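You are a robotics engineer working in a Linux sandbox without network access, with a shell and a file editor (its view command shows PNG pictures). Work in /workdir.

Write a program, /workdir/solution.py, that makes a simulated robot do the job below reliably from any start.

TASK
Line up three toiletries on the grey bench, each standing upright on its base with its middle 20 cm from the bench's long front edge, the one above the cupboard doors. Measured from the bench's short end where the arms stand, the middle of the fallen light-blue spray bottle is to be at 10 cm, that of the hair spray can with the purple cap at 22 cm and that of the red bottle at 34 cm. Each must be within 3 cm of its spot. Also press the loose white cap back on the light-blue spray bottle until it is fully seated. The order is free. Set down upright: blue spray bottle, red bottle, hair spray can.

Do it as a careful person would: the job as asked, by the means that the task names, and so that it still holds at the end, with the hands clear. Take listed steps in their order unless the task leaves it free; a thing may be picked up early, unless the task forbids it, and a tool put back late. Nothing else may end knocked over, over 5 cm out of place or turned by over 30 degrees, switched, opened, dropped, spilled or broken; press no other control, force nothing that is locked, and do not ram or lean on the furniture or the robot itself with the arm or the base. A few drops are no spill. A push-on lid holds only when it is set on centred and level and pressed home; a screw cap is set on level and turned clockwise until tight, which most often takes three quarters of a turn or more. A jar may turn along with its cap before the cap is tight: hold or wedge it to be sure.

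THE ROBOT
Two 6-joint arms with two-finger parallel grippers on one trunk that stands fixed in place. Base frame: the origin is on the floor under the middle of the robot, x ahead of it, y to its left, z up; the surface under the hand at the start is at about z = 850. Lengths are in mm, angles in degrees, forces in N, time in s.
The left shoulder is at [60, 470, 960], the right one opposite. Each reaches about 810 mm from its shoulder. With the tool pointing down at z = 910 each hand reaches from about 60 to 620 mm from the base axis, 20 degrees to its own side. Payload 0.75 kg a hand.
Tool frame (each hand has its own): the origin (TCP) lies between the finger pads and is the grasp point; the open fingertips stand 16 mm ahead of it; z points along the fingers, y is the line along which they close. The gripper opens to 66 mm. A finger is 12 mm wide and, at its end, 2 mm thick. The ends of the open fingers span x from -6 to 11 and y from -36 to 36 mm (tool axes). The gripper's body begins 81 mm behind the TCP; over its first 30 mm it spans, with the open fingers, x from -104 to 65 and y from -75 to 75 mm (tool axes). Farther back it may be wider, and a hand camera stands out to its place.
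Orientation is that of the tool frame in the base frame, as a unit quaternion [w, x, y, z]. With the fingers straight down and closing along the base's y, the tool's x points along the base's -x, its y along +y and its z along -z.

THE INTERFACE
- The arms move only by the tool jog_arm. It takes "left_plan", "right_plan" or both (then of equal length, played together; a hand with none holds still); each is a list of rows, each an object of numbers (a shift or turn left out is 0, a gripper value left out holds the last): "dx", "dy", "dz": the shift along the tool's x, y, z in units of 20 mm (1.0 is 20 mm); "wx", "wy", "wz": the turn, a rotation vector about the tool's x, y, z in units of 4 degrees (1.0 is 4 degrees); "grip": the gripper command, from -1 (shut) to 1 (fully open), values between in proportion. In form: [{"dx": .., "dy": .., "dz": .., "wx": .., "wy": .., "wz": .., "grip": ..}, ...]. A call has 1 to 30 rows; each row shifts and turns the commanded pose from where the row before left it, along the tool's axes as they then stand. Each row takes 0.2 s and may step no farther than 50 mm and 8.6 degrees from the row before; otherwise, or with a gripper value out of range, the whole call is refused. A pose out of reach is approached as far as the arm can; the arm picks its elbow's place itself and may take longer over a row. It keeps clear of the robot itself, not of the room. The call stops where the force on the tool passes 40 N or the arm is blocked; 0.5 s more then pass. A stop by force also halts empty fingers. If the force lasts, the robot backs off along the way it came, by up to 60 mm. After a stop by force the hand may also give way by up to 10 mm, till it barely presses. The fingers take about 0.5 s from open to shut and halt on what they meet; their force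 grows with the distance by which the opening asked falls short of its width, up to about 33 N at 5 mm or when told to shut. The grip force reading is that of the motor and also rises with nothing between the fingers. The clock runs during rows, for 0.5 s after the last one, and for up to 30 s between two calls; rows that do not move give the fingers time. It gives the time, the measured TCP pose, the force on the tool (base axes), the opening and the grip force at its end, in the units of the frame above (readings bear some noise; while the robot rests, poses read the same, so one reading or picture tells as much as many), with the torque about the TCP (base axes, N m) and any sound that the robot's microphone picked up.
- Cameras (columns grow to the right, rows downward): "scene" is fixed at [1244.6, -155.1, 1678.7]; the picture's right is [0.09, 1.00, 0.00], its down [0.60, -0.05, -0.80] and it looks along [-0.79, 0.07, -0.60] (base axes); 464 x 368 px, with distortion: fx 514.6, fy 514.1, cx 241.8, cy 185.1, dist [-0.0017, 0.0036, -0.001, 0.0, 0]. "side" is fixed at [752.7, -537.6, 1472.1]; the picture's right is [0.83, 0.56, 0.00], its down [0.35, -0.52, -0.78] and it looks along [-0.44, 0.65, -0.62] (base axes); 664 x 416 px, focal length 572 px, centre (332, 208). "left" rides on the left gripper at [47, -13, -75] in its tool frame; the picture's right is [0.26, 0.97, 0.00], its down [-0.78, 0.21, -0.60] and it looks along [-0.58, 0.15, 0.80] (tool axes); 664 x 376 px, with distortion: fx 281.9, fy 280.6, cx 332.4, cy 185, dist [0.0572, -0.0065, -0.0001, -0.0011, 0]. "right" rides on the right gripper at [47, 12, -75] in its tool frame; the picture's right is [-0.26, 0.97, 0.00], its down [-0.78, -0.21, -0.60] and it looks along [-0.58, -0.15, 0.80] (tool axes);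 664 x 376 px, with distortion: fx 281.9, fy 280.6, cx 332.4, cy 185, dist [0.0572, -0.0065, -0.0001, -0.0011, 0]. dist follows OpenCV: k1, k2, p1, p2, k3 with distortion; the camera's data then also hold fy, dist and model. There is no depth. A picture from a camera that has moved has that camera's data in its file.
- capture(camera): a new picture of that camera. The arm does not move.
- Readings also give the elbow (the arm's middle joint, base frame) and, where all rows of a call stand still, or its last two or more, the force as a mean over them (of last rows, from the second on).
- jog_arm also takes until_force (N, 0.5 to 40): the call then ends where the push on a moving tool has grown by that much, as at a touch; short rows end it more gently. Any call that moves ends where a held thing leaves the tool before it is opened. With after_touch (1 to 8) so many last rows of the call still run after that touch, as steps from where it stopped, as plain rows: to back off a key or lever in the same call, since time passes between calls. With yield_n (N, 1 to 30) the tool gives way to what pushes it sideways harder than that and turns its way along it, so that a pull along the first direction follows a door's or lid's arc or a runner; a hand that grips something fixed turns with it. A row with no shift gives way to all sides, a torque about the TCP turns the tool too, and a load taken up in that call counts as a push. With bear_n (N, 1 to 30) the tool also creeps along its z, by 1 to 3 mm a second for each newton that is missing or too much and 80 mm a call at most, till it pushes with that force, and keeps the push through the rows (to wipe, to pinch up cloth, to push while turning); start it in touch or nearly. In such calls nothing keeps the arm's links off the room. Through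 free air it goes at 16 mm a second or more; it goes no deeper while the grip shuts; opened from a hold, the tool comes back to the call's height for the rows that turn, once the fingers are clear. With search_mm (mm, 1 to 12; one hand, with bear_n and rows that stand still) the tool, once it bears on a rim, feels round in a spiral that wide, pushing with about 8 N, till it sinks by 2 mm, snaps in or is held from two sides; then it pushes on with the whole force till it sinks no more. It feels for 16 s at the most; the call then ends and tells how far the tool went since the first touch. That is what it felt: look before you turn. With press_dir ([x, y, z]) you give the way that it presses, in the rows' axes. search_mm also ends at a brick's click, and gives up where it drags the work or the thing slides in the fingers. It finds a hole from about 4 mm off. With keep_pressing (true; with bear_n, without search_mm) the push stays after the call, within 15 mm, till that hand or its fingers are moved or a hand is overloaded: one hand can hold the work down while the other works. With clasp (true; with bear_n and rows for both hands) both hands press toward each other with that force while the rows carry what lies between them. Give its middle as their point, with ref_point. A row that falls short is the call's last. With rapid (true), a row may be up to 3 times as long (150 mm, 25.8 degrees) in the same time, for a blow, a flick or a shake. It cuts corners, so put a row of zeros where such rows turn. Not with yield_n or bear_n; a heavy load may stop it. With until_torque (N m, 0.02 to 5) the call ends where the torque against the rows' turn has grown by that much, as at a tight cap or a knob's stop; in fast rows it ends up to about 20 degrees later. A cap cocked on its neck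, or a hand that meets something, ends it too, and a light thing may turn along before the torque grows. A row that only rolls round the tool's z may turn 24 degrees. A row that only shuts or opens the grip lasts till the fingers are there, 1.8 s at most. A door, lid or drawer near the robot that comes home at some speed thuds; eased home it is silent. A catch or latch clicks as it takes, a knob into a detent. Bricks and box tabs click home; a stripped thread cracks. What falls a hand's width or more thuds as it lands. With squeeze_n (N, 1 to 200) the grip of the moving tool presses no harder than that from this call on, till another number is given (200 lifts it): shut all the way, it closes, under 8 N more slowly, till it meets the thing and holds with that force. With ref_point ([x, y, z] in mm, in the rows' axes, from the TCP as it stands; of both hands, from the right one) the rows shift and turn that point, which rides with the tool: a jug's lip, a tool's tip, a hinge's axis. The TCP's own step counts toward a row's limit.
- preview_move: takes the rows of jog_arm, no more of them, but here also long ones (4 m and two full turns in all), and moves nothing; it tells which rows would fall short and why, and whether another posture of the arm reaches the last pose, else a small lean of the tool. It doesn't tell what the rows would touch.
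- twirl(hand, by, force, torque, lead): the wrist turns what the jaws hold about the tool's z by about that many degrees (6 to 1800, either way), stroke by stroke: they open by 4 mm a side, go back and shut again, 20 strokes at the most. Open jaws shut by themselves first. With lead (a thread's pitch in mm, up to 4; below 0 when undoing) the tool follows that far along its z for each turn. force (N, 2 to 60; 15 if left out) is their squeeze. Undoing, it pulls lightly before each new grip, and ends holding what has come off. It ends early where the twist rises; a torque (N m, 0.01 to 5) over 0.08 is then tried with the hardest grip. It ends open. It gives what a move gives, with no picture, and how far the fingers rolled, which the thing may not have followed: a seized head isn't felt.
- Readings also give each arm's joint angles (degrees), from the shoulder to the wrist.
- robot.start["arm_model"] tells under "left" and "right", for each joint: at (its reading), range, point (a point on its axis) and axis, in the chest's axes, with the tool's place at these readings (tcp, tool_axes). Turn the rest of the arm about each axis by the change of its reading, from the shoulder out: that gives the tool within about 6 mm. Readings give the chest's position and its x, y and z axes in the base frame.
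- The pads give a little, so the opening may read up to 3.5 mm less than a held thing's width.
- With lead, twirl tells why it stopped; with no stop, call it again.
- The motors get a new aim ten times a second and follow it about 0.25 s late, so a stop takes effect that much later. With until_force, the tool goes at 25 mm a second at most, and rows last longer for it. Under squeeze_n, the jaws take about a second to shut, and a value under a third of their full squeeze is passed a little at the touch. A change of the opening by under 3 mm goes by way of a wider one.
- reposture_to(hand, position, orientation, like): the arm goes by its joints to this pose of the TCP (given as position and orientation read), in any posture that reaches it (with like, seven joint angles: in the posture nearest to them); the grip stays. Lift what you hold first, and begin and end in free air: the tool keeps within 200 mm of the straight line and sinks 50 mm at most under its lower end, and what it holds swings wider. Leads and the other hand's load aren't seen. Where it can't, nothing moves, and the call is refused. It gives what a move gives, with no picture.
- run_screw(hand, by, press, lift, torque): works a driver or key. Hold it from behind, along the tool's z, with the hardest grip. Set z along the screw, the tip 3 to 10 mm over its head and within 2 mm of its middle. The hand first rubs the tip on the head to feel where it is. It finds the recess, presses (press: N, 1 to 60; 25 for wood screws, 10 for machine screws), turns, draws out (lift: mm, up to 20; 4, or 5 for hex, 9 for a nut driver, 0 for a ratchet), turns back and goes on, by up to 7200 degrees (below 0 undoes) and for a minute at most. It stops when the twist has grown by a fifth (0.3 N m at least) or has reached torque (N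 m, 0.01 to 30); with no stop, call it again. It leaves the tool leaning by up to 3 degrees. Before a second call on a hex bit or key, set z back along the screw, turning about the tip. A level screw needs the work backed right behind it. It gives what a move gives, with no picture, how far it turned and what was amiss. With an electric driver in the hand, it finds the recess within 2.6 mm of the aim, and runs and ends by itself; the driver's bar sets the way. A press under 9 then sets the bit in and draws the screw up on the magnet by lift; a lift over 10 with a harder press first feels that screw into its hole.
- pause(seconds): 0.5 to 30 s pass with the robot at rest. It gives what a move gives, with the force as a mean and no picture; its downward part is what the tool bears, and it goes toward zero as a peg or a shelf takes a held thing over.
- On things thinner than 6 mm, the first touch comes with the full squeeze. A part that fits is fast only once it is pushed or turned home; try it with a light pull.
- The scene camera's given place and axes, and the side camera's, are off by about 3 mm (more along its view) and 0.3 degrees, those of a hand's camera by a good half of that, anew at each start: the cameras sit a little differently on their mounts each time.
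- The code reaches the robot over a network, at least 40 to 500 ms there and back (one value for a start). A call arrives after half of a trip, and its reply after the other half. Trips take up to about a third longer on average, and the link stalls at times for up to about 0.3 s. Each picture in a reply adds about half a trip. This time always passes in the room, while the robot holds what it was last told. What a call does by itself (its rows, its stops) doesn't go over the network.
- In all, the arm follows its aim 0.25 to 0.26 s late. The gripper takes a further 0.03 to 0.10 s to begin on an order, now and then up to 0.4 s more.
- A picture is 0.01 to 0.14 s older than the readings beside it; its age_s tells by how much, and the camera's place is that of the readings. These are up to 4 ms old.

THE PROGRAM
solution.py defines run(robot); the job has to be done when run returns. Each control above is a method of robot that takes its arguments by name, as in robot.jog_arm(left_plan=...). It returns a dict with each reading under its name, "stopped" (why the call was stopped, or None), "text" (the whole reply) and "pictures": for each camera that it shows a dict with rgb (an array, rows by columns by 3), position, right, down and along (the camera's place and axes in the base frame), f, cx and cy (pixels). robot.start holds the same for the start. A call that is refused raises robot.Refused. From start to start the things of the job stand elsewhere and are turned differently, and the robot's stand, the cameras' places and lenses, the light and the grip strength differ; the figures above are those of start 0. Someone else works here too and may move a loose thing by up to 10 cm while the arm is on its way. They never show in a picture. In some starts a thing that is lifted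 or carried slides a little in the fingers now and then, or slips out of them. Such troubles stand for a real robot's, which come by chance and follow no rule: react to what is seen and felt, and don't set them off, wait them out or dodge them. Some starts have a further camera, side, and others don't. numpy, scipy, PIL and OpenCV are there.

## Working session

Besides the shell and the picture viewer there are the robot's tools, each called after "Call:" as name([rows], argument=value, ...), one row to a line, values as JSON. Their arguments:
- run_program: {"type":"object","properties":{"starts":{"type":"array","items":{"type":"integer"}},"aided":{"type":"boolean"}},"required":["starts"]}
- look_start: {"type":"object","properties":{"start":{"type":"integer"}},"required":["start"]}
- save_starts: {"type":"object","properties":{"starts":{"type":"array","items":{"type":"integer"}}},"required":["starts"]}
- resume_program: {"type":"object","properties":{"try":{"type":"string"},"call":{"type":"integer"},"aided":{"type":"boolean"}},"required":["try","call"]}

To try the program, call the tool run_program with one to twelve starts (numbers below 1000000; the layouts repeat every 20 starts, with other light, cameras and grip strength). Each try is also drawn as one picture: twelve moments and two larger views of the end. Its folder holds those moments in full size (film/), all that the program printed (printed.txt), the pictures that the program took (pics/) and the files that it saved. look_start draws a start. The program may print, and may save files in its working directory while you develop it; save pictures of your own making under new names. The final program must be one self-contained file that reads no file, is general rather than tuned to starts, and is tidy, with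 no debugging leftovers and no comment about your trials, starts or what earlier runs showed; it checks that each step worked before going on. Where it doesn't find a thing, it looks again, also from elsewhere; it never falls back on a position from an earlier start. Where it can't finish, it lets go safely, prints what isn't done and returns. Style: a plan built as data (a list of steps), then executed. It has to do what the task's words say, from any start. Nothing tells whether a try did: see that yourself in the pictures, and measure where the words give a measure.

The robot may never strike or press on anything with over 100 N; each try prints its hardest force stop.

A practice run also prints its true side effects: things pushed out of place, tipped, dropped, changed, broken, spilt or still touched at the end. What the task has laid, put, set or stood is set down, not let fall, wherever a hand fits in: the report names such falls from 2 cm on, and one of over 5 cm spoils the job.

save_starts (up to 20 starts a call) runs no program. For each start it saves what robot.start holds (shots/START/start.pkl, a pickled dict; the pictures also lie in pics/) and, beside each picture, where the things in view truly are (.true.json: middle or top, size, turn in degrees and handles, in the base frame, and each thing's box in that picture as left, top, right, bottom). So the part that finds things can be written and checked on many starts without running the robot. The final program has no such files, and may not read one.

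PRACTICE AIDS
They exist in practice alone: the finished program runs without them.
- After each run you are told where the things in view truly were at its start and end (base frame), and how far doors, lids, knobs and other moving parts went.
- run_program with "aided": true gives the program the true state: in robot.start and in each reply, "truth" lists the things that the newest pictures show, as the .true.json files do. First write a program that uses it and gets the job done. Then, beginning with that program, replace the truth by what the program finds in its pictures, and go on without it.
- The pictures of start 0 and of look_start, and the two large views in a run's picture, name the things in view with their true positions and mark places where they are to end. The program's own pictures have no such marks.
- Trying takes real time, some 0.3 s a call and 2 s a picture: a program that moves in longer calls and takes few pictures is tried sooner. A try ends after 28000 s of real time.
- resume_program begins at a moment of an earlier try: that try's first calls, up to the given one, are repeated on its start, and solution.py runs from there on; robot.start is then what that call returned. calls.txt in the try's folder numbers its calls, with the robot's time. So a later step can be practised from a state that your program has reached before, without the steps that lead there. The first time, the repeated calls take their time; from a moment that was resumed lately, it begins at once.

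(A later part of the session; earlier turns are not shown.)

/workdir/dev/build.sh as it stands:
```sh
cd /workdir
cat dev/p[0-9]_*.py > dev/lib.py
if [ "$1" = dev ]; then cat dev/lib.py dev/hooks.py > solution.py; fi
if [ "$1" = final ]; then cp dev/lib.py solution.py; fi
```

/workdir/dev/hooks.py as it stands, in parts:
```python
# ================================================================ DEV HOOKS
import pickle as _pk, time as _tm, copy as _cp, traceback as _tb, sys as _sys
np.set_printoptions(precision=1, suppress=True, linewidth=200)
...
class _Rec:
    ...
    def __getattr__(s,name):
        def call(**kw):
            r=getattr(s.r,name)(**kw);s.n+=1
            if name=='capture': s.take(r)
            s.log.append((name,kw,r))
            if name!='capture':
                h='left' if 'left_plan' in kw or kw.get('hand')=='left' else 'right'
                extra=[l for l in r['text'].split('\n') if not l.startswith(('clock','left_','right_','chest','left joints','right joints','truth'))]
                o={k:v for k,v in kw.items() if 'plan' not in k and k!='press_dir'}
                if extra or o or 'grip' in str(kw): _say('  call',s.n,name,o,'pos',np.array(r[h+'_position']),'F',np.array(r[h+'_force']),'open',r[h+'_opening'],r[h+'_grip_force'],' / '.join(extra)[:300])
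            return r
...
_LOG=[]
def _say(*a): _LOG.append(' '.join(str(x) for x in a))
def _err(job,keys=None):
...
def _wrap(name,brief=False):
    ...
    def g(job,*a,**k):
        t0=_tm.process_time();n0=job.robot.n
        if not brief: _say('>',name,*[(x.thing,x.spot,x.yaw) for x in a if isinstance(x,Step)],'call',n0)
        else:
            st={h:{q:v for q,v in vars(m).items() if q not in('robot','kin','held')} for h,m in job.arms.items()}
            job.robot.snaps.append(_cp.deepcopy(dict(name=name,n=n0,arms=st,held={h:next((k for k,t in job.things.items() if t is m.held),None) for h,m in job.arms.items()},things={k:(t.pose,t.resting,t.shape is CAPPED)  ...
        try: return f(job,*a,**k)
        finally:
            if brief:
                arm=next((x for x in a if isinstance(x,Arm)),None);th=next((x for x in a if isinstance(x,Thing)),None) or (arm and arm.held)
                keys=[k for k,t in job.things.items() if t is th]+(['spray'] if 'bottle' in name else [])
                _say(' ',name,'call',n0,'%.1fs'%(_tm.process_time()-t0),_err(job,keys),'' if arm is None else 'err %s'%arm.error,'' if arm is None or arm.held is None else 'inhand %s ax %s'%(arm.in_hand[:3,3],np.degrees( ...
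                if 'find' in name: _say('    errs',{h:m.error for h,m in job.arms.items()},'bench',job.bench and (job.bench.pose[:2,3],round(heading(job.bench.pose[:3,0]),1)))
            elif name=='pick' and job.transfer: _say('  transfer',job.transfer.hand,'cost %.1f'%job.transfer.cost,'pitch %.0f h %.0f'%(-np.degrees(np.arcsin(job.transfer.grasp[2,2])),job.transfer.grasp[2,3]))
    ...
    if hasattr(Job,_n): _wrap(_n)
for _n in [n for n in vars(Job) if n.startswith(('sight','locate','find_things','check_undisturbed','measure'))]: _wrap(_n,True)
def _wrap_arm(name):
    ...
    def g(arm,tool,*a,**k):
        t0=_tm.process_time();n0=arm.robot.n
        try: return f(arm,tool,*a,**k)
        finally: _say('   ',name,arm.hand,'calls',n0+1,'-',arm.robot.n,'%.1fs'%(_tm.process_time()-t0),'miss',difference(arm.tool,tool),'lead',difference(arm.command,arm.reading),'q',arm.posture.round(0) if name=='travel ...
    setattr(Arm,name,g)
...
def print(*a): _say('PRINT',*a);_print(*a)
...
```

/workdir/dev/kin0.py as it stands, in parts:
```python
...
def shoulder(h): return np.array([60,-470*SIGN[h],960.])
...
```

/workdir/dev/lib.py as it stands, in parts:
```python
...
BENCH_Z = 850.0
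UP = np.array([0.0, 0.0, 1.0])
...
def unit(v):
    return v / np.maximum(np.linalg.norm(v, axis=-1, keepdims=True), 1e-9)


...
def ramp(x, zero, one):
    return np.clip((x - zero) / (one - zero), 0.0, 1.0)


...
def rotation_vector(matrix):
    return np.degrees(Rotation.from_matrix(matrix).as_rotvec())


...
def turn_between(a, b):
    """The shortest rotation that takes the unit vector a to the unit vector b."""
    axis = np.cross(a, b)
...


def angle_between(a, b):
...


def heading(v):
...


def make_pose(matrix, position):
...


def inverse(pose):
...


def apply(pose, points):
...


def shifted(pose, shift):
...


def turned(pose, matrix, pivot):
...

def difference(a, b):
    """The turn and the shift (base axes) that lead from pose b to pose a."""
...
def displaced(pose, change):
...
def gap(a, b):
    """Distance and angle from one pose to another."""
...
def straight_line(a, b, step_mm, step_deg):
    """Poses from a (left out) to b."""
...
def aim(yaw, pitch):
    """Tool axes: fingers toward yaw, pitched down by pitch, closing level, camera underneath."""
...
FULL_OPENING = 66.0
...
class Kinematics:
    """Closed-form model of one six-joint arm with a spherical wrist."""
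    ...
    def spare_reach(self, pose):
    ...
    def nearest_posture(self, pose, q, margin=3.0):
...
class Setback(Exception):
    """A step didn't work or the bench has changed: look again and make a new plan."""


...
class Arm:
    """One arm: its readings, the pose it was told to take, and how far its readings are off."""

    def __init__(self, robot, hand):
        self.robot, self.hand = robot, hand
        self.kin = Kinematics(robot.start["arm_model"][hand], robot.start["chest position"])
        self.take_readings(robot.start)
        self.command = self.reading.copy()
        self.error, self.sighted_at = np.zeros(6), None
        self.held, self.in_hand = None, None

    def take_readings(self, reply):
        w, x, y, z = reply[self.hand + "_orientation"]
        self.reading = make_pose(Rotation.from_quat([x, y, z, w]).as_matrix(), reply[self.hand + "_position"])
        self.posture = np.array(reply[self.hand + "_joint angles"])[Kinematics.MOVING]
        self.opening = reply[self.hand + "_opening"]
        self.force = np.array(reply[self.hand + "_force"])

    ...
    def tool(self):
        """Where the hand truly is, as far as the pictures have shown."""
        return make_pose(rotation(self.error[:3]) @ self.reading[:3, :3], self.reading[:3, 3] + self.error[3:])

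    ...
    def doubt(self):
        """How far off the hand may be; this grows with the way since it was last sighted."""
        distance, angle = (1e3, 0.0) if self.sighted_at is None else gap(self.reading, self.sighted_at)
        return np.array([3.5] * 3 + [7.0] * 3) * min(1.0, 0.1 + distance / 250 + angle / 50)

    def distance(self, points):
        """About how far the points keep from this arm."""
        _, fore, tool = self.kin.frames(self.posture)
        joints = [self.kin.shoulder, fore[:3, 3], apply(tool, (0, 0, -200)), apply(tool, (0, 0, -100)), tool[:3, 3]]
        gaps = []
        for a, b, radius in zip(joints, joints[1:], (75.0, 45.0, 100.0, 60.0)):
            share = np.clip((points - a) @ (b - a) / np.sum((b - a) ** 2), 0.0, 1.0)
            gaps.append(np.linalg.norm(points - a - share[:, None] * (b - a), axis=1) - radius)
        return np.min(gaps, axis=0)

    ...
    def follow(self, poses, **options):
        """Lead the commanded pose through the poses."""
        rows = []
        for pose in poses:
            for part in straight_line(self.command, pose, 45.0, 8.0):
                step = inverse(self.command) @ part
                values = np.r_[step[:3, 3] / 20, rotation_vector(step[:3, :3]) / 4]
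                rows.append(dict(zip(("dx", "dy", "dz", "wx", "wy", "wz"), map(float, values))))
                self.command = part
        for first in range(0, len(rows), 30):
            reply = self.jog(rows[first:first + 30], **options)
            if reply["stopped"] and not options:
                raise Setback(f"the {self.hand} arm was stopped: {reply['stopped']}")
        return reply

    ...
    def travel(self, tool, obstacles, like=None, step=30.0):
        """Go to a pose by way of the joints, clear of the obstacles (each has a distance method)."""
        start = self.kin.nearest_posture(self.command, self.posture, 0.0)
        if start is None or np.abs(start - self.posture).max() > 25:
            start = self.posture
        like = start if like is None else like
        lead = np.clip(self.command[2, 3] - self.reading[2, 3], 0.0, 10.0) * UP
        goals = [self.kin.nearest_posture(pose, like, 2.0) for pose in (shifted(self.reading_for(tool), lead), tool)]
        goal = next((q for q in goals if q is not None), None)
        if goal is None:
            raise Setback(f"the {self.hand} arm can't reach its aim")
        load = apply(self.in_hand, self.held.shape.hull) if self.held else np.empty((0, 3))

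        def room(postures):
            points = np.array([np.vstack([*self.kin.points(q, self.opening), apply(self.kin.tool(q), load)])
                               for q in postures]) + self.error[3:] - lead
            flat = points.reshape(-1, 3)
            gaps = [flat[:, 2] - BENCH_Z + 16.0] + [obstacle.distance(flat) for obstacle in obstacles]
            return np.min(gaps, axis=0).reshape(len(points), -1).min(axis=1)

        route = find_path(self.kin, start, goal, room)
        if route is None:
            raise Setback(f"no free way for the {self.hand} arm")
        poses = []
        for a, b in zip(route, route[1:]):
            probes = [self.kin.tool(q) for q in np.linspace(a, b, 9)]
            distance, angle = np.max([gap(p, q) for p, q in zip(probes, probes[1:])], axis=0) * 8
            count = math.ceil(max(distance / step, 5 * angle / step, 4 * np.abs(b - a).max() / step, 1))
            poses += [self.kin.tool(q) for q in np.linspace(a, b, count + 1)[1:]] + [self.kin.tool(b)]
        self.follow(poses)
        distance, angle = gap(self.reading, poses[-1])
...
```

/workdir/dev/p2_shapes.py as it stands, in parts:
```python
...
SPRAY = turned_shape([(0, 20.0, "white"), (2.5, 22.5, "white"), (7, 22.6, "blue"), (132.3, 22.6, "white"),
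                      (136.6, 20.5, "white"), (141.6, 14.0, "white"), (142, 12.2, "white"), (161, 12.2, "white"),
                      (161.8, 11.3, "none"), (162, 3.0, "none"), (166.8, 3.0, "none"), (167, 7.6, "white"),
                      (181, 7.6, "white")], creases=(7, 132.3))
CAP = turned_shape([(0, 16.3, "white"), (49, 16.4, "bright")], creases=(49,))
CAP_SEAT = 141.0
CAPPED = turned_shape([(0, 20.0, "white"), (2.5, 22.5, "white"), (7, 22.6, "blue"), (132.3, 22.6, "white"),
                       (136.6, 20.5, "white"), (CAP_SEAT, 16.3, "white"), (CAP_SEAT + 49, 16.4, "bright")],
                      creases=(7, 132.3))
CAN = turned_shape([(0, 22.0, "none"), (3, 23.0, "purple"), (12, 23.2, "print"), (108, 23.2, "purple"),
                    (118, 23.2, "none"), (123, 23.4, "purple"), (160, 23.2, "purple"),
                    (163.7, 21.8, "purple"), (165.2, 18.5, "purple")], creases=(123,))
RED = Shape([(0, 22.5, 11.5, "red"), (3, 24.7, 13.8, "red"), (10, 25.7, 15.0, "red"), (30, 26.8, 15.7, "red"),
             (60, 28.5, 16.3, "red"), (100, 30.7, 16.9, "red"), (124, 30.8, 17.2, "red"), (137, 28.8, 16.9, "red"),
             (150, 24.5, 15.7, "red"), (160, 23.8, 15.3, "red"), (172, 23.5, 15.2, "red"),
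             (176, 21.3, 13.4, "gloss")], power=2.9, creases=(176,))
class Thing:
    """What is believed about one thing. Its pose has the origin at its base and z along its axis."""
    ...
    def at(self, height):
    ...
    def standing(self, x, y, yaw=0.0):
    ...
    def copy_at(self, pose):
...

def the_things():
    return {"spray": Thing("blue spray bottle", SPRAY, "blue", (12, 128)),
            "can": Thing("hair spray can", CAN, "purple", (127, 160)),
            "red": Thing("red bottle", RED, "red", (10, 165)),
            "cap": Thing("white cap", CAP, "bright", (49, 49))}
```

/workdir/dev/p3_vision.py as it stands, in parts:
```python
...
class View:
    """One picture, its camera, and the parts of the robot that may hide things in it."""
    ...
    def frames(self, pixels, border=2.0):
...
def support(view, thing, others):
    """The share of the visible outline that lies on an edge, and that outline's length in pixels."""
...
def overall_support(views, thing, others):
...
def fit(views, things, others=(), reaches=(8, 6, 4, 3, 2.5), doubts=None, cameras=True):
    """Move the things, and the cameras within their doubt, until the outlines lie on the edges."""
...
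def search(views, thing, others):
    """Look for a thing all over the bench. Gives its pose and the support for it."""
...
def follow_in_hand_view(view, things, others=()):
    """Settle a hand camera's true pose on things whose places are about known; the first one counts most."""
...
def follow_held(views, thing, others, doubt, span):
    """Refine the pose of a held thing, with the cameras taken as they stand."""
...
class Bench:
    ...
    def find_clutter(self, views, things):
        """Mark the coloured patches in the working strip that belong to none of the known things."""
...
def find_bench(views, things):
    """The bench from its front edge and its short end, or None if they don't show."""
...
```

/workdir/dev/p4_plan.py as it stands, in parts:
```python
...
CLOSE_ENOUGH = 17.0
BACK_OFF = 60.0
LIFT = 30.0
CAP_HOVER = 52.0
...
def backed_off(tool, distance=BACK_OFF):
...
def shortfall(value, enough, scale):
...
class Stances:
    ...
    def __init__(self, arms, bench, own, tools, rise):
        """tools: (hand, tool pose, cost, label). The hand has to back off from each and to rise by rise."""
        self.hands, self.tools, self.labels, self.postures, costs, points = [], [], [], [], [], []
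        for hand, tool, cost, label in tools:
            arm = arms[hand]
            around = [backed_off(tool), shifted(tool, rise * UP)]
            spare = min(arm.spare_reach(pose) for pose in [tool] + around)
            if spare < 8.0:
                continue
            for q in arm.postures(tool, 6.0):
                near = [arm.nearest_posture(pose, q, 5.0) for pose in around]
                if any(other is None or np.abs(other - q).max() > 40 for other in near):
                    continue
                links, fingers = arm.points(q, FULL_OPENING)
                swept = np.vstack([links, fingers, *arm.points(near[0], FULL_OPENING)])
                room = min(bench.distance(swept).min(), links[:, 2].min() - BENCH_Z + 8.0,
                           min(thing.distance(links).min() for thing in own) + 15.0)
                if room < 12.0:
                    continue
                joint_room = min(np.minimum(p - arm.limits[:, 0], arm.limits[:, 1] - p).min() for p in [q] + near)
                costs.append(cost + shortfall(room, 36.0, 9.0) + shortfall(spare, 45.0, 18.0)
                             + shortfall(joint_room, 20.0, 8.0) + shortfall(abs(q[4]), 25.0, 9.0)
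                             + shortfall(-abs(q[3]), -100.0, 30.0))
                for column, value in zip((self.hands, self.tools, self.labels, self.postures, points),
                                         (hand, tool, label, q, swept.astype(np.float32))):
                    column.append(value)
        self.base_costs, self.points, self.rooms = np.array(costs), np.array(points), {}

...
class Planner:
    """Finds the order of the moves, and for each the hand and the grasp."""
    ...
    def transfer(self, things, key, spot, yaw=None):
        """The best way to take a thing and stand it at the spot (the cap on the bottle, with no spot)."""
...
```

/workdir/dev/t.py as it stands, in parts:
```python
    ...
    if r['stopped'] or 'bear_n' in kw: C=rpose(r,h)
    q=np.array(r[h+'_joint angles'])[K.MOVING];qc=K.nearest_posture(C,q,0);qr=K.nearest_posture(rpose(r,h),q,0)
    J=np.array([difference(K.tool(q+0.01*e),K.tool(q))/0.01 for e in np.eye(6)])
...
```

```bash
cd /workdir
cat > dev/p5_arm.py <<'E'
# ---------------------------------------------------------------- moving an arm

class Setback(Exception):
    """A step didn't work or the bench has changed: look again and make a new plan."""


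def way_points(kin, start, goal, load):
    """Postures that a path may pass through; with a load, many keep it just above the bench."""
    chance = np.random.default_rng(0)
    nodes = [start, goal]
    for share in np.linspace(0.0, 1.0, 7):
        q = start + share * (goal - start)
        tool = kin.tool(q)
        inward = unit((kin.shoulder - tool[:3, 3]) * (1, 1, 0))
        level = BENCH_Z + LIFT + 5 - apply(tool, load)[:, 2].min() if len(load) else 0.0
        shifts = [rise * UP + pull * inward for rise, pull in ((level, 0), (60, 30), (130, 40), (220, 80))]
        shifts += [np.append(chance.normal(0.0, 60.0, 2), rise) for rise in (level, level, level, level, 80.0, 160.0)]
        if share in (0.0, 1.0):
            shifts += [rise * UP - back * tool[:3, 2] for rise in (0, 50, 120) for back in (50, 110)] + [50 * UP]
        nodes += [kin.nearest_posture(shifted(tool, shift), q) for shift in shifts]
        nodes.append(np.clip(q + (0, -30, 0, 0, 0, 0), *kin.limits.T))
    return np.array([q for q in nodes if q is not None])


def find_path(nodes, judge):
    """The cheapest way from the first posture to the second; judge(postures) gives clearances and tolls."""
    rooms, tolls = judge(nodes)
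    least = min(16.0, rooms[:2].min() - 2.0)
    nodes, tolls = nodes[rooms > least], tolls[rooms > least]
    lengths = np.linalg.norm((nodes[:, None] - nodes) * (9, 8, 6, 2, 3.5, 2), axis=-1)
    costs, tried = lengths * (1 + np.minimum(tolls[:, None], tolls)) + 40.0, np.zeros(lengths.shape, bool)
    for attempt in range(1000):
        total, before = dijkstra(np.where(np.isfinite(costs), costs, 0.0), indices=0, return_predecessors=True)
        if not np.isfinite(total[1]):
            break
        route = [1]
        while route[0]:
            route.insert(0, before[route[0]])
        fresh = [(i, j) for i, j in zip(route, route[1:]) if not tried[i, j]]
        if not fresh:
            return nodes[route]
        for i, j in fresh:
            rooms, tolls = judge(np.linspace(nodes[i], nodes[j], 2 + int(lengths[i, j] / 20)))
            cost = lengths[i, j] * (1 + tolls.mean()) + 40.0
            costs[i, j] = costs[j, i] = cost if rooms.min() > least else np.inf
            tried[i, j] = tried[j, i] = True
        costs[~tried] *= 1.01
    return None


class Arm:
    """One arm: its readings, the pose it was told to take, and how far its readings are off."""

    FINE = np.array([0.06, 0.12, 0.15, 0.25, 0.25, 0.4])

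    def __init__(self, robot, hand):
        self.robot, self.hand = robot, hand
        self.kin = Kinematics(robot.start["arm_model"][hand], robot.start["chest position"])
        self.held, self.in_hand = None, None
        self.error, self.sighted_at = np.zeros(6), None
        self.take_readings(robot.start)
        self.command = self.reading.copy()

    def take_readings(self, reply):
        w, x, y, z = reply[self.hand + "_orientation"]
        self.reading = make_pose(Rotation.from_quat([x, y, z, w]).as_matrix(), reply[self.hand + "_position"])
        self.posture = np.array(reply[self.hand + "_joint angles"])[Kinematics.MOVING]
        self.opening = reply[self.hand + "_opening"]
        if self.held:
            self.held.pose = self.tool @ self.in_hand

    @property
    def tool(self):
        """Where the hand truly is, as far as the pictures have shown."""
        return displaced(self.reading, self.error)

    def sighted(self, tool):
        self.error, self.sighted_at = difference(tool, self.reading), self.reading.copy()

    @property
    def doubt(self):
        """How far off the hand may be; this grows with the way since it was last sighted."""
        distance, angle = (1e3, 0.0) if self.sighted_at is None else gap(self.reading, self.sighted_at)
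        return np.array([3.0] * 3 + [7.0] * 3) * min(1.0, 0.1 + distance / 250 + angle / 50)

    def distance(self, points):
        """About how far the points keep from this arm."""
        _, fore, tool = self.kin.frames(self.posture)
        joints = [self.kin.shoulder, fore[:3, 3], apply(tool, (0, 0, -200)), apply(tool, (0, 0, -100)), tool[:3, 3]]
        gaps = []
        for a, b, radius in zip(joints, joints[1:], (75.0, 45.0, 100.0, 60.0)):
            share = np.clip((points - a) @ (b - a) / np.sum((b - a) ** 2), 0.0, 1.0)
            gaps.append(np.linalg.norm(points - a - share[:, None] * (b - a), axis=1) - radius)
        return np.min(gaps, axis=0)

    def joints_for(self, pose, near):
        """The joints for a pose as it would be read; just out of reach, the hand leans toward the shoulder."""
        lack = 4.0 - self.kin.spare_reach(pose)
        if lack > 0:
            back = -self.kin.TOOL * pose[:3, 2]
            inward = unit(self.kin.shoulder - pose[:3, 3] - back)
            pose = turned(pose, turn_between(unit(back), unit(back + min(1.5 * lack, 25.0) * inward)), pose[:3, 3])
            pose = shifted(pose, max(3.0 - self.kin.spare_reach(pose), 0.0) * inward)
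        q = self.kin.nearest_posture(pose, near, 0.0)
        if q is None:
            raise Setback(f"the {self.hand} arm can't reach its aim")
        return q

    def friction(self, q, way):
        """How far the command has to lead each joint for it to move that way (0: to rest easily)."""
        tool = self.kin.tool(q)
        lever = np.linalg.norm((apply(tool, (0, 0, -110)) - self.kin.shoulder)[:2]) / 550
        backward = np.array([-0.22, -0.4 - 1.4 * lever, -0.65, -0.25, -0.25, -0.25])
        forward = np.array([0.15, 0.3, 0.05, 0.2, 0.35, 0.2])
        return (forward + backward) / 2 + way * (forward - backward) / 2

    def jog(self, rows, **options):
        reply = self.robot.jog_arm(**{self.hand + "_plan": rows}, **options)
        self.take_readings(reply)
        if reply["stopped"]:
            self.command = self.reading.copy()
        return reply

    def follow(self, postures):
        """Lead the commanded pose through the postures. Tells whether it got to the end."""
        rows = []
        for q in postures:
            for pose in straight_line(self.command, self.kin.tool(q), 45.0, 8.0):
                step = inverse(self.command) @ pose
                values = np.r_[step[:3, 3] / 20, rotation_vector(step[:3, :3]) / 4]
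                rows.append(dict(zip(("dx", "dy", "dz", "wx", "wy", "wz"), map(float, values))))
                self.command = pose
        for first in range(0, len(rows), 30):
            stopped = self.jog(rows[first:first + 30])["stopped"]
            self.check_grip()
            if stopped and self.kin.spare_reach(self.reading) > 60:
                raise Setback(f"the {self.hand} arm was stopped")
            if stopped:
                return False
        return True

    def slide(self, tool, within=1.5, step=8.0, tries=4):
        """Go straight to a pose nearby, pushing each joint through its friction till the readings agree."""
        wanted = displaced(tool, -self.error)
        for _ in range(tries):
            miss = difference(wanted, self.reading)
            if np.linalg.norm(miss * (1.2, 1.2, 1.2, 1.0, 1.0, 0.5)) < within:
                return
            line = [self.joints_for(self.reading, self.posture)]
            for pose in straight_line(self.reading, wanted, step, step / 3):
                line.append(self.joints_for(pose, line[-1]))
            if np.abs(np.diff(line, axis=0)).max() > 60:
                raise Setback(f"the {self.hand} wrist is at a limit")
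            lead, postures = self.joints_for(self.command, line[0]) - line[0], []
            for before, q in zip(line, line[1:]):
                way = np.sign(q - before) * (np.abs(line[-1] - line[0]) > min(within, 2.0) * self.FINE)
                edge = self.friction(q, way)
                resting = np.clip(lead, self.friction(q, -0.6), self.friction(q, 0.6))
                lead = np.where(way == 0, resting, edge + way * np.clip(way * (lead - edge), 0.0, 1.0))
                postures.append(q + lead)
            self.follow(postures + postures[-1:])

    def travel(self, tool, obstacles, like=None, step=30.0):
        """Go to a pose by way of the joints, clear of the obstacles (each has a distance method)."""
        load = apply(self.in_hand, self.held.shape.hull) if self.held else np.empty((0, 3))

        def judge(postures):
            points = np.array([np.vstack([*self.kin.points(q, self.opening), apply(self.kin.tool(q), load)])
                               for q in postures]) + self.error[3:]
            flat = points.reshape(-1, 3)
            gaps = [flat[:, 2] - BENCH_Z + 16.0] + [obstacle.distance(flat) for obstacle in obstacles]
            rooms = np.min(gaps, axis=0).reshape(len(points), -1).min(axis=1)
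            drop = points[:, -len(load):, 2].min(axis=1) - BENCH_Z if len(load) else 0.0
            stretch = shortfall(np.asarray(postures)[:, 2], 45.0, 12.0)
            return rooms, shortfall(rooms, 45.0, 9.0) + stretch + 2.0 * ramp(drop, 40.0, 80.0)

        goal = self.joints_for(displaced(tool, -self.error), self.posture if like is None else like)
        for _ in range(4):
            route = find_path(way_points(self.kin, self.posture, goal, load), judge)
            if route is None:
                raise Setback(f"no free way for the {self.hand} arm")
            postures = []
            for a, b in zip(route, route[1:]):
                probes = [self.kin.tool(q) for q in np.linspace(a, b, 9)]
                distance, angle = np.max([gap(p, q) for p, q in zip(probes, probes[1:])], axis=0) * 8
                count = math.ceil(max(distance, 5 * angle, 4 * np.abs(b - a).max(), 1.0) / step)
                way = np.clip(b - a, -1.0, 1.0)
                postures += [q + self.friction(q, way) for q in [*np.linspace(a, b, count + 1)[1:], b]]
            if self.follow(postures):
                if np.abs(self.posture - goal).max() > 45 and abs(goal[4]) > 15:
                    self.take_posture(self.kin.tool(goal), goal)
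                if np.all(np.array(gap(self.reading, self.kin.tool(goal))) < (25.0, 10.0)):
                    return
                self.take_posture(self.reading, self.posture)
        raise Setback(f"the {self.hand} arm doesn't get to its aim")

    def take_posture(self, pose, q):
        """Command a pose outright, with the joints near q."""
        x, y, z, w = Rotation.from_matrix(pose[:3, :3]).as_quat().tolist()
        try:
            reply = self.robot.reposture_to(hand=self.hand, position=pose[:3, 3].tolist(), orientation=[w, x, y, z],
                                            like=np.insert(q, 2, 0.0).tolist())
        except self.robot.Refused:
            self.command = self.reading.copy()
            return
        self.take_readings(reply)
        self.command = self.reading.copy() if reply["stopped"] else pose.copy()

    def press(self, force, rows):
        """Go down until the hand bears on something with this force."""
        reply = self.jog([{"dx": 0.0}] * rows, bear_n=force, press_dir=(-self.tool[2, :3]).tolist())
        self.command = self.reading.copy()
        return reply

    def open_to(self, opening, rows=1):
        self.jog([{"grip": float(np.clip(2 * opening / FULL_OPENING - 1, -1, 1))}] * rows)

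    def check_grip(self):
        if self.held and self.opening < 2 * self.held.shape.thin - 12:
            thing, self.held = self.held, None
            raise Setback(f"the {thing.name} isn't in the fingers")


E
cat > dev/p6_job.py <<'E'
# ---------------------------------------------------------------- the job

LOOKOUTS = [{"right": ((250, -290, 1120), 42, 62), "left": ((250, 250, 1120), -48, 62)},
            {"right": ((420, -330, 1130), 75, 62), "left": ((430, 230, 1130), -80, 62)},
            {"right": ((220, -170, 1130), 10, 68), "left": ((230, 130, 1130), -25, 68)}]
EASY_POSTURE = np.array([0.0, 0.0, 90.0, 0.0, 60.0, 0.0])
FOUND = 0.5


def clamped(in_hand, thing):
    """How a thing sits once the fingers have shut on it: midway between them, its axis along the pads."""
    axis = in_hand[:3, 2]
    pivot = in_hand[:3, 3] - (in_hand[:3, 3] @ axis) * axis
    return shifted(turned(in_hand, turn_between(axis, unit(axis * (1, 0, 1))), pivot), (0.0, -pivot[1], 0.0))


class Job:
    """Keeps what is known about the bench, and carries out the steps of a plan."""

    def __init__(self, robot):
        self.robot = robot
        self.arms = {hand: Arm(robot, hand) for hand in ("right", "left")}
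        self.fixed = [camera for camera in ("scene", "side") if camera in robot.start["pictures"]]
        self.camera_poses, self.parked = {}, {}
        self.things, self.bench, self.planner = the_things(), None, None
        self.arm, self.transfer, self.picked_from = None, None, None

    # looking

    def view(self, camera):
        picture = self.robot.capture(camera=camera)["pictures"][camera]
        parts = [part for arm in self.arms.values() for part in arm.kin.parts(arm.posture, arm.opening)]
        arm = self.arms.get(camera)
        view = View(picture, parts, arm and arm.reading)
        if arm:
            view.expected, view.doubt = arm.tool @ inverse(arm.reading) @ view.given, arm.doubt
        elif camera in self.camera_poses:
            view.expected, view.doubt = self.camera_poses[camera], view.doubt / 10
        view.pose, view.camera = view.expected.copy(), camera
        return view

    def keep_cameras(self, views):
        for view in views:
            if view.camera in self.arms:
                self.arms[view.camera].sighted(view.tool)
            else:
                self.camera_poses[view.camera] = view.pose.copy()

    def others(self, thing):
        return [other for other in self.things.values() if other is not thing and other.pose is not None]

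    def glance(self):
        """Update the things that the fixed cameras show, so that the arms can keep clear of them."""
        views = [self.view(camera) for camera in self.fixed]
        for thing in self.things.values():
            pose, quality = search(views, thing, [other for other in self.others(thing) if other.resting])
            if quality > FOUND:
                thing.pose, thing.resting = pose, True

    def survey(self):
        """Find all the things and the bench, from one lookout after another if need be."""
        for lookout in LOOKOUTS:
            for arm in self.arms.values():
                self.park(arm, lookout)
            missing = self.find_things([self.view(camera) for camera in self.fixed],
                                       [self.view(hand) for hand in self.arms])
            if not missing:
                return
        raise Setback("can't find the " + " and the ".join(missing))

    def find_things(self, fixed, moving):
        found = []
        for views in (fixed, fixed + moving):
            for thing in self.things.values():
                others = [other for other in found if other is not thing]
                if thing in found and overall_support(views, thing, others) > FOUND + 0.1:
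                    continue
                pose, quality = search(views, thing, others)
                found = others + [thing] * (quality > FOUND)
                if quality > FOUND:
                    thing.pose, thing.resting = pose, True
            if views is fixed and found:
                fit(fixed, found)
                for view in moving:
                    follow_in_hand_view(view, [thing.copy_at(thing.pose.copy()) for thing in found])
            if found:
                fit(fixed + moving, found)
        missing = [thing.name for thing in self.things.values() if thing not in found]
        if len(found) >= 3:
            self.keep_cameras(fixed + moving)
            self.bench = self.bench or find_bench(fixed + moving, found)
        if self.bench is None:
            return missing + ["bench's edges"]
        self.bench.find_clutter(fixed + moving, found)
        self.planner = Planner({hand: arm.kin for hand, arm in self.arms.items()}, self.bench)
        return missing

    def check_undisturbed(self):
        views = [self.view(camera) for camera in self.fixed]
        for thing in self.things.values():
            others = self.others(thing)
            here = overall_support(views, thing, others)
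            if thing.resting and here < FOUND + 0.1:
                pose, quality = search(views, thing, others)
                if quality > max(FOUND, here + 0.1) and np.linalg.norm(thing.copy_at(pose).middle - thing.middle) > 10:
                    thing.pose = pose
                    raise Setback(f"the {thing.name} has been moved")

    def sight(self, arm, thing, view=None):
        """Find out with the hand's camera where the hand truly is. Tells whether the thing showed."""
        view = view or self.view(arm.hand)
        trial = thing.copy_at(thing.pose.copy())
        others = [other.copy_at(other.pose.copy()) for other in self.others(thing) if other.resting]
        in_front = [arm.held] * bool(arm.held)
        follow_in_hand_view(view, [trial] + others, in_front)
        share, length = support(view, trial, others + in_front)
        if share < 0.4 or length < 60:
            return False
        thing.pose = trial.pose
        arm.sighted(view.tool)
        return True

    def sight_held(self, arm, view=None):
        """Find out how the thing sits in the fingers."""
        view = view or self.view(arm.hand)
        trial = arm.held.copy_at(arm.held.pose.copy())
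        if follow_held([view], trial, [], np.array([5.0, 5.0, 8.0, 5.0, 5.0, 5.0]), 8.0) > 0.4:
            arm.in_hand, arm.held.pose = inverse(arm.tool) @ trial.pose, trial.pose

    def locate_held(self, arm):
        """Find out with the other cameras where the held thing, and so the hand, truly is."""
        thing = arm.held
        views = [self.view(camera) for camera in self.fixed + [hand for hand in self.arms if hand != arm.hand]]
        trial = thing.copy_at(thing.pose.copy())
        if follow_held(views, trial, self.others(thing), arm.doubt + (1, 1, 6, 2, 2, 2), 14.0) > FOUND:
            grip = -arm.in_hand[:3, 3] @ arm.in_hand[:3, 2]
            tool = turned(arm.tool, turn_between(thing.axis, trial.axis), thing.at(grip))
            arm.sighted(shifted(tool, trial.at(grip) - thing.at(grip)))
            arm.in_hand, thing.pose = inverse(arm.tool) @ trial.pose, trial.pose

    # moving

    def obstacles(self, arm):
        things = [thing for thing in self.things.values() if thing.pose is not None and thing is not arm.held]
        return things + [other for other in self.arms.values() if other is not arm] + [self.bench] * bool(self.bench)

    def park(self, arm, lookout):
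        if self.parked.get(arm.hand) is not lookout:
            position, yaw, pitch = lookout[arm.hand]
            self.parked[arm.hand] = None
            arm.travel(make_pose(aim(yaw, pitch), position), self.obstacles(arm), like=EASY_POSTURE, step=40.0)
            self.parked[arm.hand] = lookout

    def holding_upright(self, arm, base):
        """The tool pose, near the planned one, that holds the thing upright with its base at this point."""
        pose = self.transfer.target @ self.transfer.grasp @ arm.in_hand
        return make_pose(turn_between(pose[:3, 2], UP) @ pose[:3, :3], base) @ inverse(arm.in_hand)

    def let_go(self, arm):
        thing, arm.held = arm.held, None
        thing.resting = True
        arm.open_to(arm.opening + 6, rows=3)
        arm.open_to(FULL_OPENING)
        arm.take_posture(arm.reading, arm.posture)
        arm.slide(backed_off(arm.tool), within=15.0, step=12.0)

    # steps

    def pick(self, step):
        thing = self.things[step.thing]
        self.transfer = self.planner.transfer(self.things, step.thing, step.spot, step.yaw)
        if self.transfer is None:
            raise Setback(f"no grasp on the {thing.name}")
        arm = self.arm = self.arms[self.transfer.hand]
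        grasp = self.transfer.grasp
        self.parked[arm.hand] = None
        arm.travel(backed_off(thing.pose @ grasp, BACK_OFF + 8), self.obstacles(arm), like=self.transfer.posture)
        self.check_undisturbed()
        for distance, within in ((BACK_OFF - 14, 3.0), (0.0, 2.0)):
            if not self.sight(arm, thing):
                raise Setback(f"the {thing.name} isn't where it was")
            arm.slide(backed_off(thing.pose @ grasp, distance), within)
        if self.sight(arm, thing):
            arm.slide(thing.pose @ grasp, within=3.0)
        arm.open_to(0.0, rows=2)
        self.picked_from = thing.pose
        arm.held, arm.in_hand, thing.resting = thing, clamped(inverse(arm.tool) @ thing.pose, thing), False
        arm.check_grip()
        arm.slide(shifted(arm.tool, LIFT * UP), within=6.0)
        self.sight_held(arm)

    def set_down(self, step):
        arm, thing = self.arm, self.arm.held
        arm.travel(self.holding_upright(arm, step.spot + LIFT * UP), self.obstacles(arm),
                   like=self.transfer.end_posture, step=22.0)
        for _ in range(3):
            self.sight_held(arm)
            if step.thing != "cap":
                self.locate_held(arm)
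            tilt = angle_between(thing.axis, UP)
            arm.slide(self.holding_upright(arm, step.spot + 14.0 * UP), within=2.5)
            if tilt < 3.0:
                break
        arm.press(3.0, rows=10)
        arm.check_grip()
        thing.pose = thing.standing(*thing.pose[:2, 3], heading(thing.pose[:3, 0]))
        self.let_go(arm)

    def check_stands(self, step):
        self.survey()
        thing = self.things[step.thing]
        if not thing.upright or np.linalg.norm((thing.middle - step.spot)[:2]) > CLOSE_ENOUGH:
            raise Setback(f"the {thing.name} doesn't stand where it should")

    def sight_cap_and_bottle(self, arm):
        view, bottle = self.view(arm.hand), self.things["spray"]
        self.sight_held(arm, view)
        if not self.sight(arm, bottle, view):
            raise Setback(f"the {bottle.name} isn't where it was")
        arm.held.pose = arm.tool @ arm.in_hand

    def press_on(self, step):
        arm, cap, bottle = self.arm, self.arm.held, self.things["spray"]
        arm.travel(self.holding_upright(arm, bottle.at(CAP_SEAT + CAP_HOVER + 6)), self.obstacles(arm),
                   like=self.transfer.end_posture, step=22.0)
        self.check_undisturbed()
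        for height, within in ((CAP_HOVER - 4, 2.0), (28.0, 1.2), (25.0, 1.2)):
            self.sight_cap_and_bottle(arm)
            arm.slide(self.holding_upright(arm, bottle.at(CAP_SEAT + height)), within, step=4.0)
        self.sight_cap_and_bottle(arm)
        for force in (4.0, 11.0, 20.0):
            if "snap" in str(arm.press(force, rows=10).get("heard")):
                break
        self.sight_cap_and_bottle(arm)
        self.let_go(arm)
        bottle.shape = CAPPED
        del self.things["cap"]

    def check_cap(self, step):
        self.survey()

    def recover(self):
        for arm in self.arms.values():
            if not self.parked.get(arm.hand):
                if arm.held:
                    arm.press(3.0, rows=15)
                    self.let_go(arm)
                    continue
                arm.open_to(FULL_OPENING)
                arm.slide(backed_off(arm.tool, 40.0), within=15.0, step=12.0)
        self.glance()


def run(robot):
    job = Job(robot)
    job.glance()
    for _ in range(7):
        try:
            job.survey()
            plan = job.planner.plan(job.things)
            if not plan:
                break
            for step in plan:
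                getattr(job, step.action)(step)
            break
        except Setback as setback:
            print("Setback:", setback)
            job.recover()
E
python3 - <<'E'
s=open('/workdir/dev/p2_shapes.py').read()
s=s.replace("CAP_SEAT = 141.0","CAP_SEAT = 142.5")
a=s.index('def the_things')
s=s[:a]+'''def the_things():
    return {"red": Thing("red bottle", RED, "red", (10, 165)),
            "can": Thing("hair spray can", CAN, "purple", (127, 160)),
            "spray": Thing("blue spray bottle", SPRAY, "blue", (12, 128)),
            "cap": Thing("white cap", CAP, "bright", (49, 49))}


'''
open('/workdir/dev/p2_shapes.py','w').write(s)
s=open('/workdir/dev/p4_plan.py').read()
s=s.replace("shortfall(spare, 45.0, 18.0)","shortfall(spare, 45.0, 12.0)")
open('/workdir/dev/p4_plan.py','w').write(s)
s=open('/workdir/dev/hooks.py').read()
s=s.replace("""'left joints','right joints','truth'))]""","""'left joints','right joints','truth','stops so far'))]""")
s=s.replace("""if extra or o or 'grip' in str(kw): _say('  call',s.n,name,o,""","""if name!='jog_arm': o={}
                if extra or o or "'grip': -1" in str(kw) or name!='jog_arm': _say('  call',s.n,name[:3],o,""")
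s=s.replace("""_say('   ',name,arm.hand,'calls',n0+1,'-',arm.robot.n,'%.1fs'%(_tm.process_time()-t0),'miss',difference(arm.tool,tool),'lead',difference(arm.command,arm.reading),'q',arm.posture.round(0) if name=='travel' else '')""","""_say('   ',name,n0+1,'+%d'%(arm.robot.n-n0),'miss',difference(arm.tool,tool),*(('%.1fs'%(_tm.process_time()-t0),'q',arm.posture.round(0)) if name=='travel' else ()))""")
s=s.replace("""_say(' ',name,'call',n0,'%.1fs'%(_tm.process_time()-t0),_err(job,keys),""","""_say(' ',name,n0,'' if ret is None or ret is True or ret==[] else 'RET %s'%ret,'' if 'undist' in name else _err(job,keys),""")
s=s.replace("""        try: return f(job,*a,**k)
        finally:
            if brief:""","""        ret=None
        try:
            ret=f(job,*a,**k);return ret
        finally:
            if brief:""")
s=s.replace("""_LOG.append(' '.join(str(x) for x in a))""","""_LOG.append(_re.sub(r'(?<=\\S)  +',' ',' '.join(str(x) for x in a)).replace('[ ','['))""").replace("import pickle as _pk,","import re as _re, pickle as _pk,")
s=s.replace("'check_undisturbed','measure'","'check_undisturbed','measure','glance'")
open('/workdir/dev/hooks.py','w').write(s)
E
bash dev/build.sh dev; python3 -c "import solution"
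```

```text
(no output)
```

Call:
run_program(starts=[1,5,6,13], aided=true)

```text
start 1: the program ran to its end; ended at 328 s after 196 calls; force stops 0; side effects: none; picture: runs/005_start1/film.png
truly, at the start (base frame, mm): face mist bottle middle [421.0, -120.0, 872.0], turned 90.0 degrees; bench front top [1050.0, -48.0, 850.0], turned 90.0 degrees; hair oil bottle middle [525.0, 28.0, 932.0], turned 96.0 degrees; hair spray can middle [338.0, -32.0, 927.0], turned 53.0 degrees; lid middle [338.0, -32.0, 994.0], turned 53.0 degrees; spray bottle trigger middle [371.0, -454.0, 1075.0], turned to -0.0 degrees (shut 0.0, open 20.0); spray bottle middle [335.0, -460.0, 985.0], turned -170.0 degrees; hair gel bottle middle [349.0, -294.0, 864.0], turned 166.0 degrees; bottle cap middle [362.0, -242.0, 865.0], turned 166.0 degrees; spray cap middle [380.0, -200.0, 874.0], turned 90.0 degrees; hair oil flip lid middle [525.0, 28.0, 1020.0], turned to -0.0 degrees (shut 0.0, open 150.0); rinsing beaker middle [500.0, -490.0, 900.0], turned 90.0 degrees; lid middle [640.0, -480.0, 1051.0], turned -175.0 degrees; toothbrush mug middle [395.0, -605.0, 1170.0], turned -170.0 degrees; toothbrush middle [417.0, -593.0, 1218.0], turned 34.0 degrees; face mist spray button middle [514.0, -120.0, 872.0], slid to -0.0 (shut 0.0, open 5.0)
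truly, at the end (base frame, mm): face mist bottle middle [374.0, -118.0, 931.0], turned -36.0 degrees; bench front top [1050.0, -48.0, 850.0], turned 90.0 degrees; hair oil bottle middle [611.0, -119.0, 932.0], turned 6.0 degrees; hair spray can middle [491.0, -113.0, 927.0], turned 23.0 degrees; spray bottle trigger middle [371.0, -454.0, 1075.0], turned to -0.0 degrees (shut 0.0, open 20.0); spray cap middle [374.0, -118.0, 1017.0], turned 164.0 degrees; spray bottle middle [335.0, -460.0, 985.0], turned -170.0 degrees; hair gel bottle middle [341.0, -325.0, 864.0], turned 172.0 degrees; bottle cap middle [348.0, -272.0, 865.0], turned 172.0 degrees; lid middle [491.0, -113.0, 994.0], turned 23.0 degrees; toothbrush mug middle [395.0, -605.0, 1170.0], turned -170.0 degrees; toothbrush middle [417.0, -593.0, 1218.0], turned 34.0 degrees; toothbrush middle [374.0, -619.0, 1218.0], turned -146.0 degrees; rinsing beaker middle [500.0, -490.0, 900.0], turned 90.0 degrees; sponge middle [350.0, -600.0, 866.0]; hair oil flip lid middle [611.0, -119.0, 1020.0], turned to -0.0 degrees (shut 0.0, open 150.0)
truly, parts that move: spray bottle trigger turns from 0 (shut) to 20 (open) degrees: -0 at the start, -0 to -0 on the way, -0 at the end; hair oil flip lid turns from 0 (shut) to 150 (open) degrees: -0 at the start, -0 to -0 on the way, -0 at the end; face mist spray button slides from 0 (shut) to 5 (open) mm: -0 at the start, -0 to -0 on the way, -0 at the end
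Setback: the blue spray bottle isn't where it was

start 5: the program ran to its end; ended at 71 s after 49 calls; force stops 3, the hardest at 40 N; side effects: none; picture: runs/005_start5/film.png
truly, at the start (base frame, mm): face mist bottle middle [471.0, -70.0, 872.0], turned 90.0 degrees; bench front top [1100.0, 2.0, 850.0], turned 90.0 degrees; hair oil bottle middle [520.0, 66.0, 932.0], turned -93.0 degrees; hair spray can middle [381.0, 90.0, 927.0], turned -106.0 degrees; lid middle [381.0, 90.0, 994.0], turned -106.0 degrees; hair oil flip lid middle [520.0, 66.0, 1020.0], turned to -0.0 degrees (shut 0.0, open 150.0); spray cap middle [430.0, -150.0, 874.0], turned 90.0 degrees; bottle cap middle [412.0, -192.0, 865.0], turned 166.0 degrees; hair gel bottle middle [399.0, -244.0, 864.0], turned 166.0 degrees; spray bottle trigger middle [419.0, -405.0, 1075.0], turned to -0.0 degrees (shut 0.0, open 20.0); spray bottle middle [382.0, -406.0, 985.0], turned -179.0 degrees; face mist spray button middle [564.0, -70.0, 872.0], slid to -0.0 (shut 0.0, open 5.0)
truly, at the end (base frame, mm): face mist bottle middle [471.0, -70.0, 872.0], turned 90.0 degrees; bench front top [1100.0, 2.0, 850.0], turned 90.0 degrees; hair oil bottle middle [664.0, -67.0, 932.0], turned -155.0 degrees; hair spray can middle [381.0, 90.0, 927.0], turned -106.0 degrees; spray bottle trigger middle [419.0, -405.0, 1075.0], turned to -0.0 degrees (shut 0.0, open 20.0); lid middle [381.0, 90.0, 994.0], turned -106.0 degrees; spray bottle middle [382.0, -406.0, 985.0], turned -179.0 degrees; hair gel bottle middle [399.0, -244.0, 864.0], turned 166.0 degrees; bottle cap middle [412.0, -192.0, 865.0], turned 166.0 degrees; toothbrush mug middle [445.0, -555.0, 1170.0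], turned -170.0 degrees; toothbrush middle [424.0, -569.0, 1218.0], turned -146.0 degrees; spray cap middle [430.0, -150.0, 874.0], turned 90.0 degrees; toothbrush middle [467.0, -543.0, 1218.0], turned 34.0 degrees; sponge middle [400.0, -550.0, 866.0]; rinsing beaker middle [550.0, -440.0, 900.0], turned 90.0 degrees
truly, parts that move: hair oil flip lid turns from 0 (shut) to 150 (open) degrees: -0 at the start, -0 to -0 on the way, -0 at the end; spray bottle trigger turns from 0 (shut) to 20 (open) degrees: -0 at the start, -0 to -0 on the way, -0 at the end; face mist spray button slides from 0 (shut) to 5 (open) mm: -0 at the start, -0 to -0 on the way, -0 at the end
Setback: the right arm was stopped
Setback: the right arm was stopped
Setback: the right arm was stopped
ne 1574, in g
    ret=f(job,*a,**k);return ret
  File "solution.py", line 1503, in recover
    arm.slide(backed_off(arm.tool, 40.0), within=15.0, step=12.0)
    ~~~~~~~~~^^^^^^^^^^^^^^^^^^^^^^^^^^^^^^^^^^^^^^^^^^^^^^^^^^^^
  File "solution.py", line 1590, in g
    try: return f(arm,tool,*a,**k)
                ~^^^^^^^^^^^^^^^^^
  File "solution.py", line 1191, in slide
    self.follow(postures + postures[-1:])
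    ~~~~~~~~~~~^^^^^^^^^^^^^^^^^^^^^^^^^^
  File "solution.py", line 1167, in follow
    raise Setback(f"the {self.hand} arm was stopped")
<run_path>.Setback: the right arm was stopped

start 6: the program ran to its end; ended at 132 s after 91 calls; force stops 5, the hardest at 40 N; side effects: none; picture: runs/005_start6/film.png
truly, at the start (base frame, mm): face mist bottle middle [471.0, -70.0, 872.0], turned 90.0 degrees; bench front top [1100.0, 2.0, 850.0], turned 90.0 degrees; hair oil bottle middle [519.0, 7.0, 932.0], turned 173.0 degrees; hair spray can middle [409.0, 8.0, 927.0], turned 180.0 degrees; lid middle [409.0, 8.0, 994.0], turned 180.0 degrees; spray cap middle [430.0, -150.0, 874.0], turned 90.0 degrees; bottle cap middle [412.0, -192.0, 865.0], turned 166.0 degrees; hair gel bottle middle [399.0, -244.0, 864.0], turned 166.0 degrees; spray bottle trigger middle [421.0, -404.0, 1075.0], turned to -0.0 degrees (shut 0.0, open 20.0); spray bottle middle [385.0, -410.0, 985.0], turned -170.0 degrees; hair oil flip lid middle [519.0, 7.0, 1020.0], turned to -0.0 degrees (shut 0.0, open 150.0); face mist spray button middle [564.0, -70.0, 872.0], slid to -0.0 (shut 0.0, open 5.0); rinsing beaker middle [550.0, -440.0, 900.0], turned 90.0 degrees; hand cream bottle middle [677.0, -282.0, 864.0], turned -122.0 degrees; toothbrush mug middle [445.0, -555.0, 1170.0], turned -170.0 degrees; sponge middle [400.0, -550.0, 866.0]
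truly, at the end (base frame, mm): face mist bottle middle [471.0, -70.0, 872.0], turned 90.0 degrees; bench front top [1100.0, 2.0, 850.0], turned 90.0 degrees; hair oil bottle middle [663.0, -65.0, 932.0], turned 103.0 degrees; hair spray can middle [409.0, 8.0, 927.0], turned 180.0 degrees; spray bottle trigger middle [421.0, -404.0, 1075.0], turned to -0.0 degrees (shut 0.0, open 20.0); spray bottle middle [385.0, -410.0, 985.0], turned -170.0 degrees; hair gel bottle middle [399.0, -244.0, 864.0], turned 166.0 degrees; lid middle [409.0, 8.0, 994.0], turned 180.0 degrees; toothbrush mug middle [445.0, -555.0, 1170.0], turned -170.0 degrees; bottle cap middle [412.0, -192.0, 865.0], turned 166.0 degrees; spray cap middle [430.0, -150.0, 874.0], turned 90.0 degrees; sponge middle [400.0, -550.0, 866.0]; rinsing beaker middle [550.0, -440.0, 900.0], turned 90.0 degrees
truly, parts that move: spray bottle trigger turns from 0 (shut) to 20 (open) degrees: -0 at the start, -0 to -0 on the way, -0 at the end; hair oil flip lid turns from 0 (shut) to 150 (open) degrees: -0 at the start, -0 to -0 on the way, -0 at the end; face mist spray button slides from 0 (shut) to 5 (open) mm: -0 at the start, -0 to -0 on the way, -0 at the end
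Setback: the right arm was stopped
Setback: the left arm was stopped
Setback: the right arm was stopped
Setback: the right arm was stopped
Setback: the right arm was stopped
Setback: the right arm was stopped
Setback: the right arm was stopped

start 13: the program ran to its end; ended at 83 s after 58 calls; force stops 0; side effects: none; picture: runs/005_start13/film.png
truly, at the start (base frame, mm): face mist bottle middle [421.0, -70.0, 872.0], turned 90.0 degrees; bench front top [1050.0, 2.0, 850.0], turned 90.0 degrees; hair oil bottle middle [434.0, -4.0, 932.0], turned 4.0 degrees; hair spray can middle [324.0, 67.0, 927.0], turned -83.0 degrees; lid middle [324.0, 67.0, 994.0], turned -83.0 degrees; spray cap middle [380.0, -150.0, 874.0], turned 90.0 degrees; hair oil flip lid middle [434.0, -4.0, 1020.0], turned to -0.0 degrees (shut 0.0, open 150.0); bottle cap middle [362.0, -192.0, 865.0], turned 166.0 degrees; hair gel bottle middle [349.0, -244.0, 864.0], turned 166.0 degrees; spray bottle trigger middle [371.0, -404.0, 1075.0], turned to -0.0 degrees (shut 0.0, open 20.0); spray bottle middle [335.0, -410.0, 985.0], turned -170.0 degrees; face mist spray button middle [514.0, -70.0, 872.0], slid to -0.0 (shut 0.0, open 5.0); rinsing beaker middle [500.0, -440.0, 900.0], turned 90.0 degrees; hand cream bottle middle [627.0, -282.0, 864.0], turned -122.0 degrees; lid middle [640.0, -430.0, 1051.0], turned -175.0 degrees; toothbrush mug middle [395.0, -555.0, 1170.0], turned -170.0 degrees
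truly, at the end (base frame, mm): face mist bottle middle [421.0, -70.0, 872.0], turned 90.0 degrees; bench front top [1050.0, 2.0, 850.0], turned 90.0 degrees; hair oil bottle middle [610.0, -69.0, 932.0], turned -92.0 degrees; hair spray can middle [324.0, 67.0, 927.0], turned -83.0 degrees; lid middle [324.0, 67.0, 994.0], turned -83.0 degrees; spray bottle trigger middle [371.0, -404.0, 1075.0], turned to -0.0 degrees (shut 0.0, open 20.0); toothbrush middle [417.0, -543.0, 1218.0], turned 34.0 degrees; toothbrush middle [374.0, -569.0, 1218.0], turned -146.0 degrees; toothbrush mug middle [395.0, -555.0, 1170.0], turned -170.0 degrees; spray bottle middle [335.0, -410.0, 985.0], turned -170.0 degrees; lid middle [640.0, -430.0, 1051.0], turned -175.0 degrees
truly, parts that move: hair oil flip lid turns from 0 (shut) to 150 (open) degrees: -0 at the start, -0 to -0 on the way, -0 at the end; spray bottle trigger turns from 0 (shut) to 20 (open) degrees: -0 at the start, -0 to -0 on the way, -0 at the end; face mist spray button slides from 0 (shut) to 5 (open) mm: -0 at the start, -0 to -0 on the way, -0 at the end
Setback: the right arm was stopped
Setback: the left arm was stopped
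Setback: the right arm was stopped
ne 1574, in g
    ret=f(job,*a,**k);return ret
  File "solution.py", line 1503, in recover
    arm.slide(backed_off(arm.tool, 40.0), within=15.0, step=12.0)
    ~~~~~~~~~^^^^^^^^^^^^^^^^^^^^^^^^^^^^^^^^^^^^^^^^^^^^^^^^^^^^
  File "solution.py", line 1590, in g
    try: return f(arm,tool,*a,**k)
                ~^^^^^^^^^^^^^^^^^
  File "solution.py", line 1191, in slide
    self.follow(postures + postures[-1:])
    ~~~~~~~~~~~^^^^^^^^^^^^^^^^^^^^^^^^^^
  File "solution.py", line 1167, in follow
    raise Setback(f"the {self.hand} arm was stopped")
<run_path>.Setback: the right arm was stopped
```

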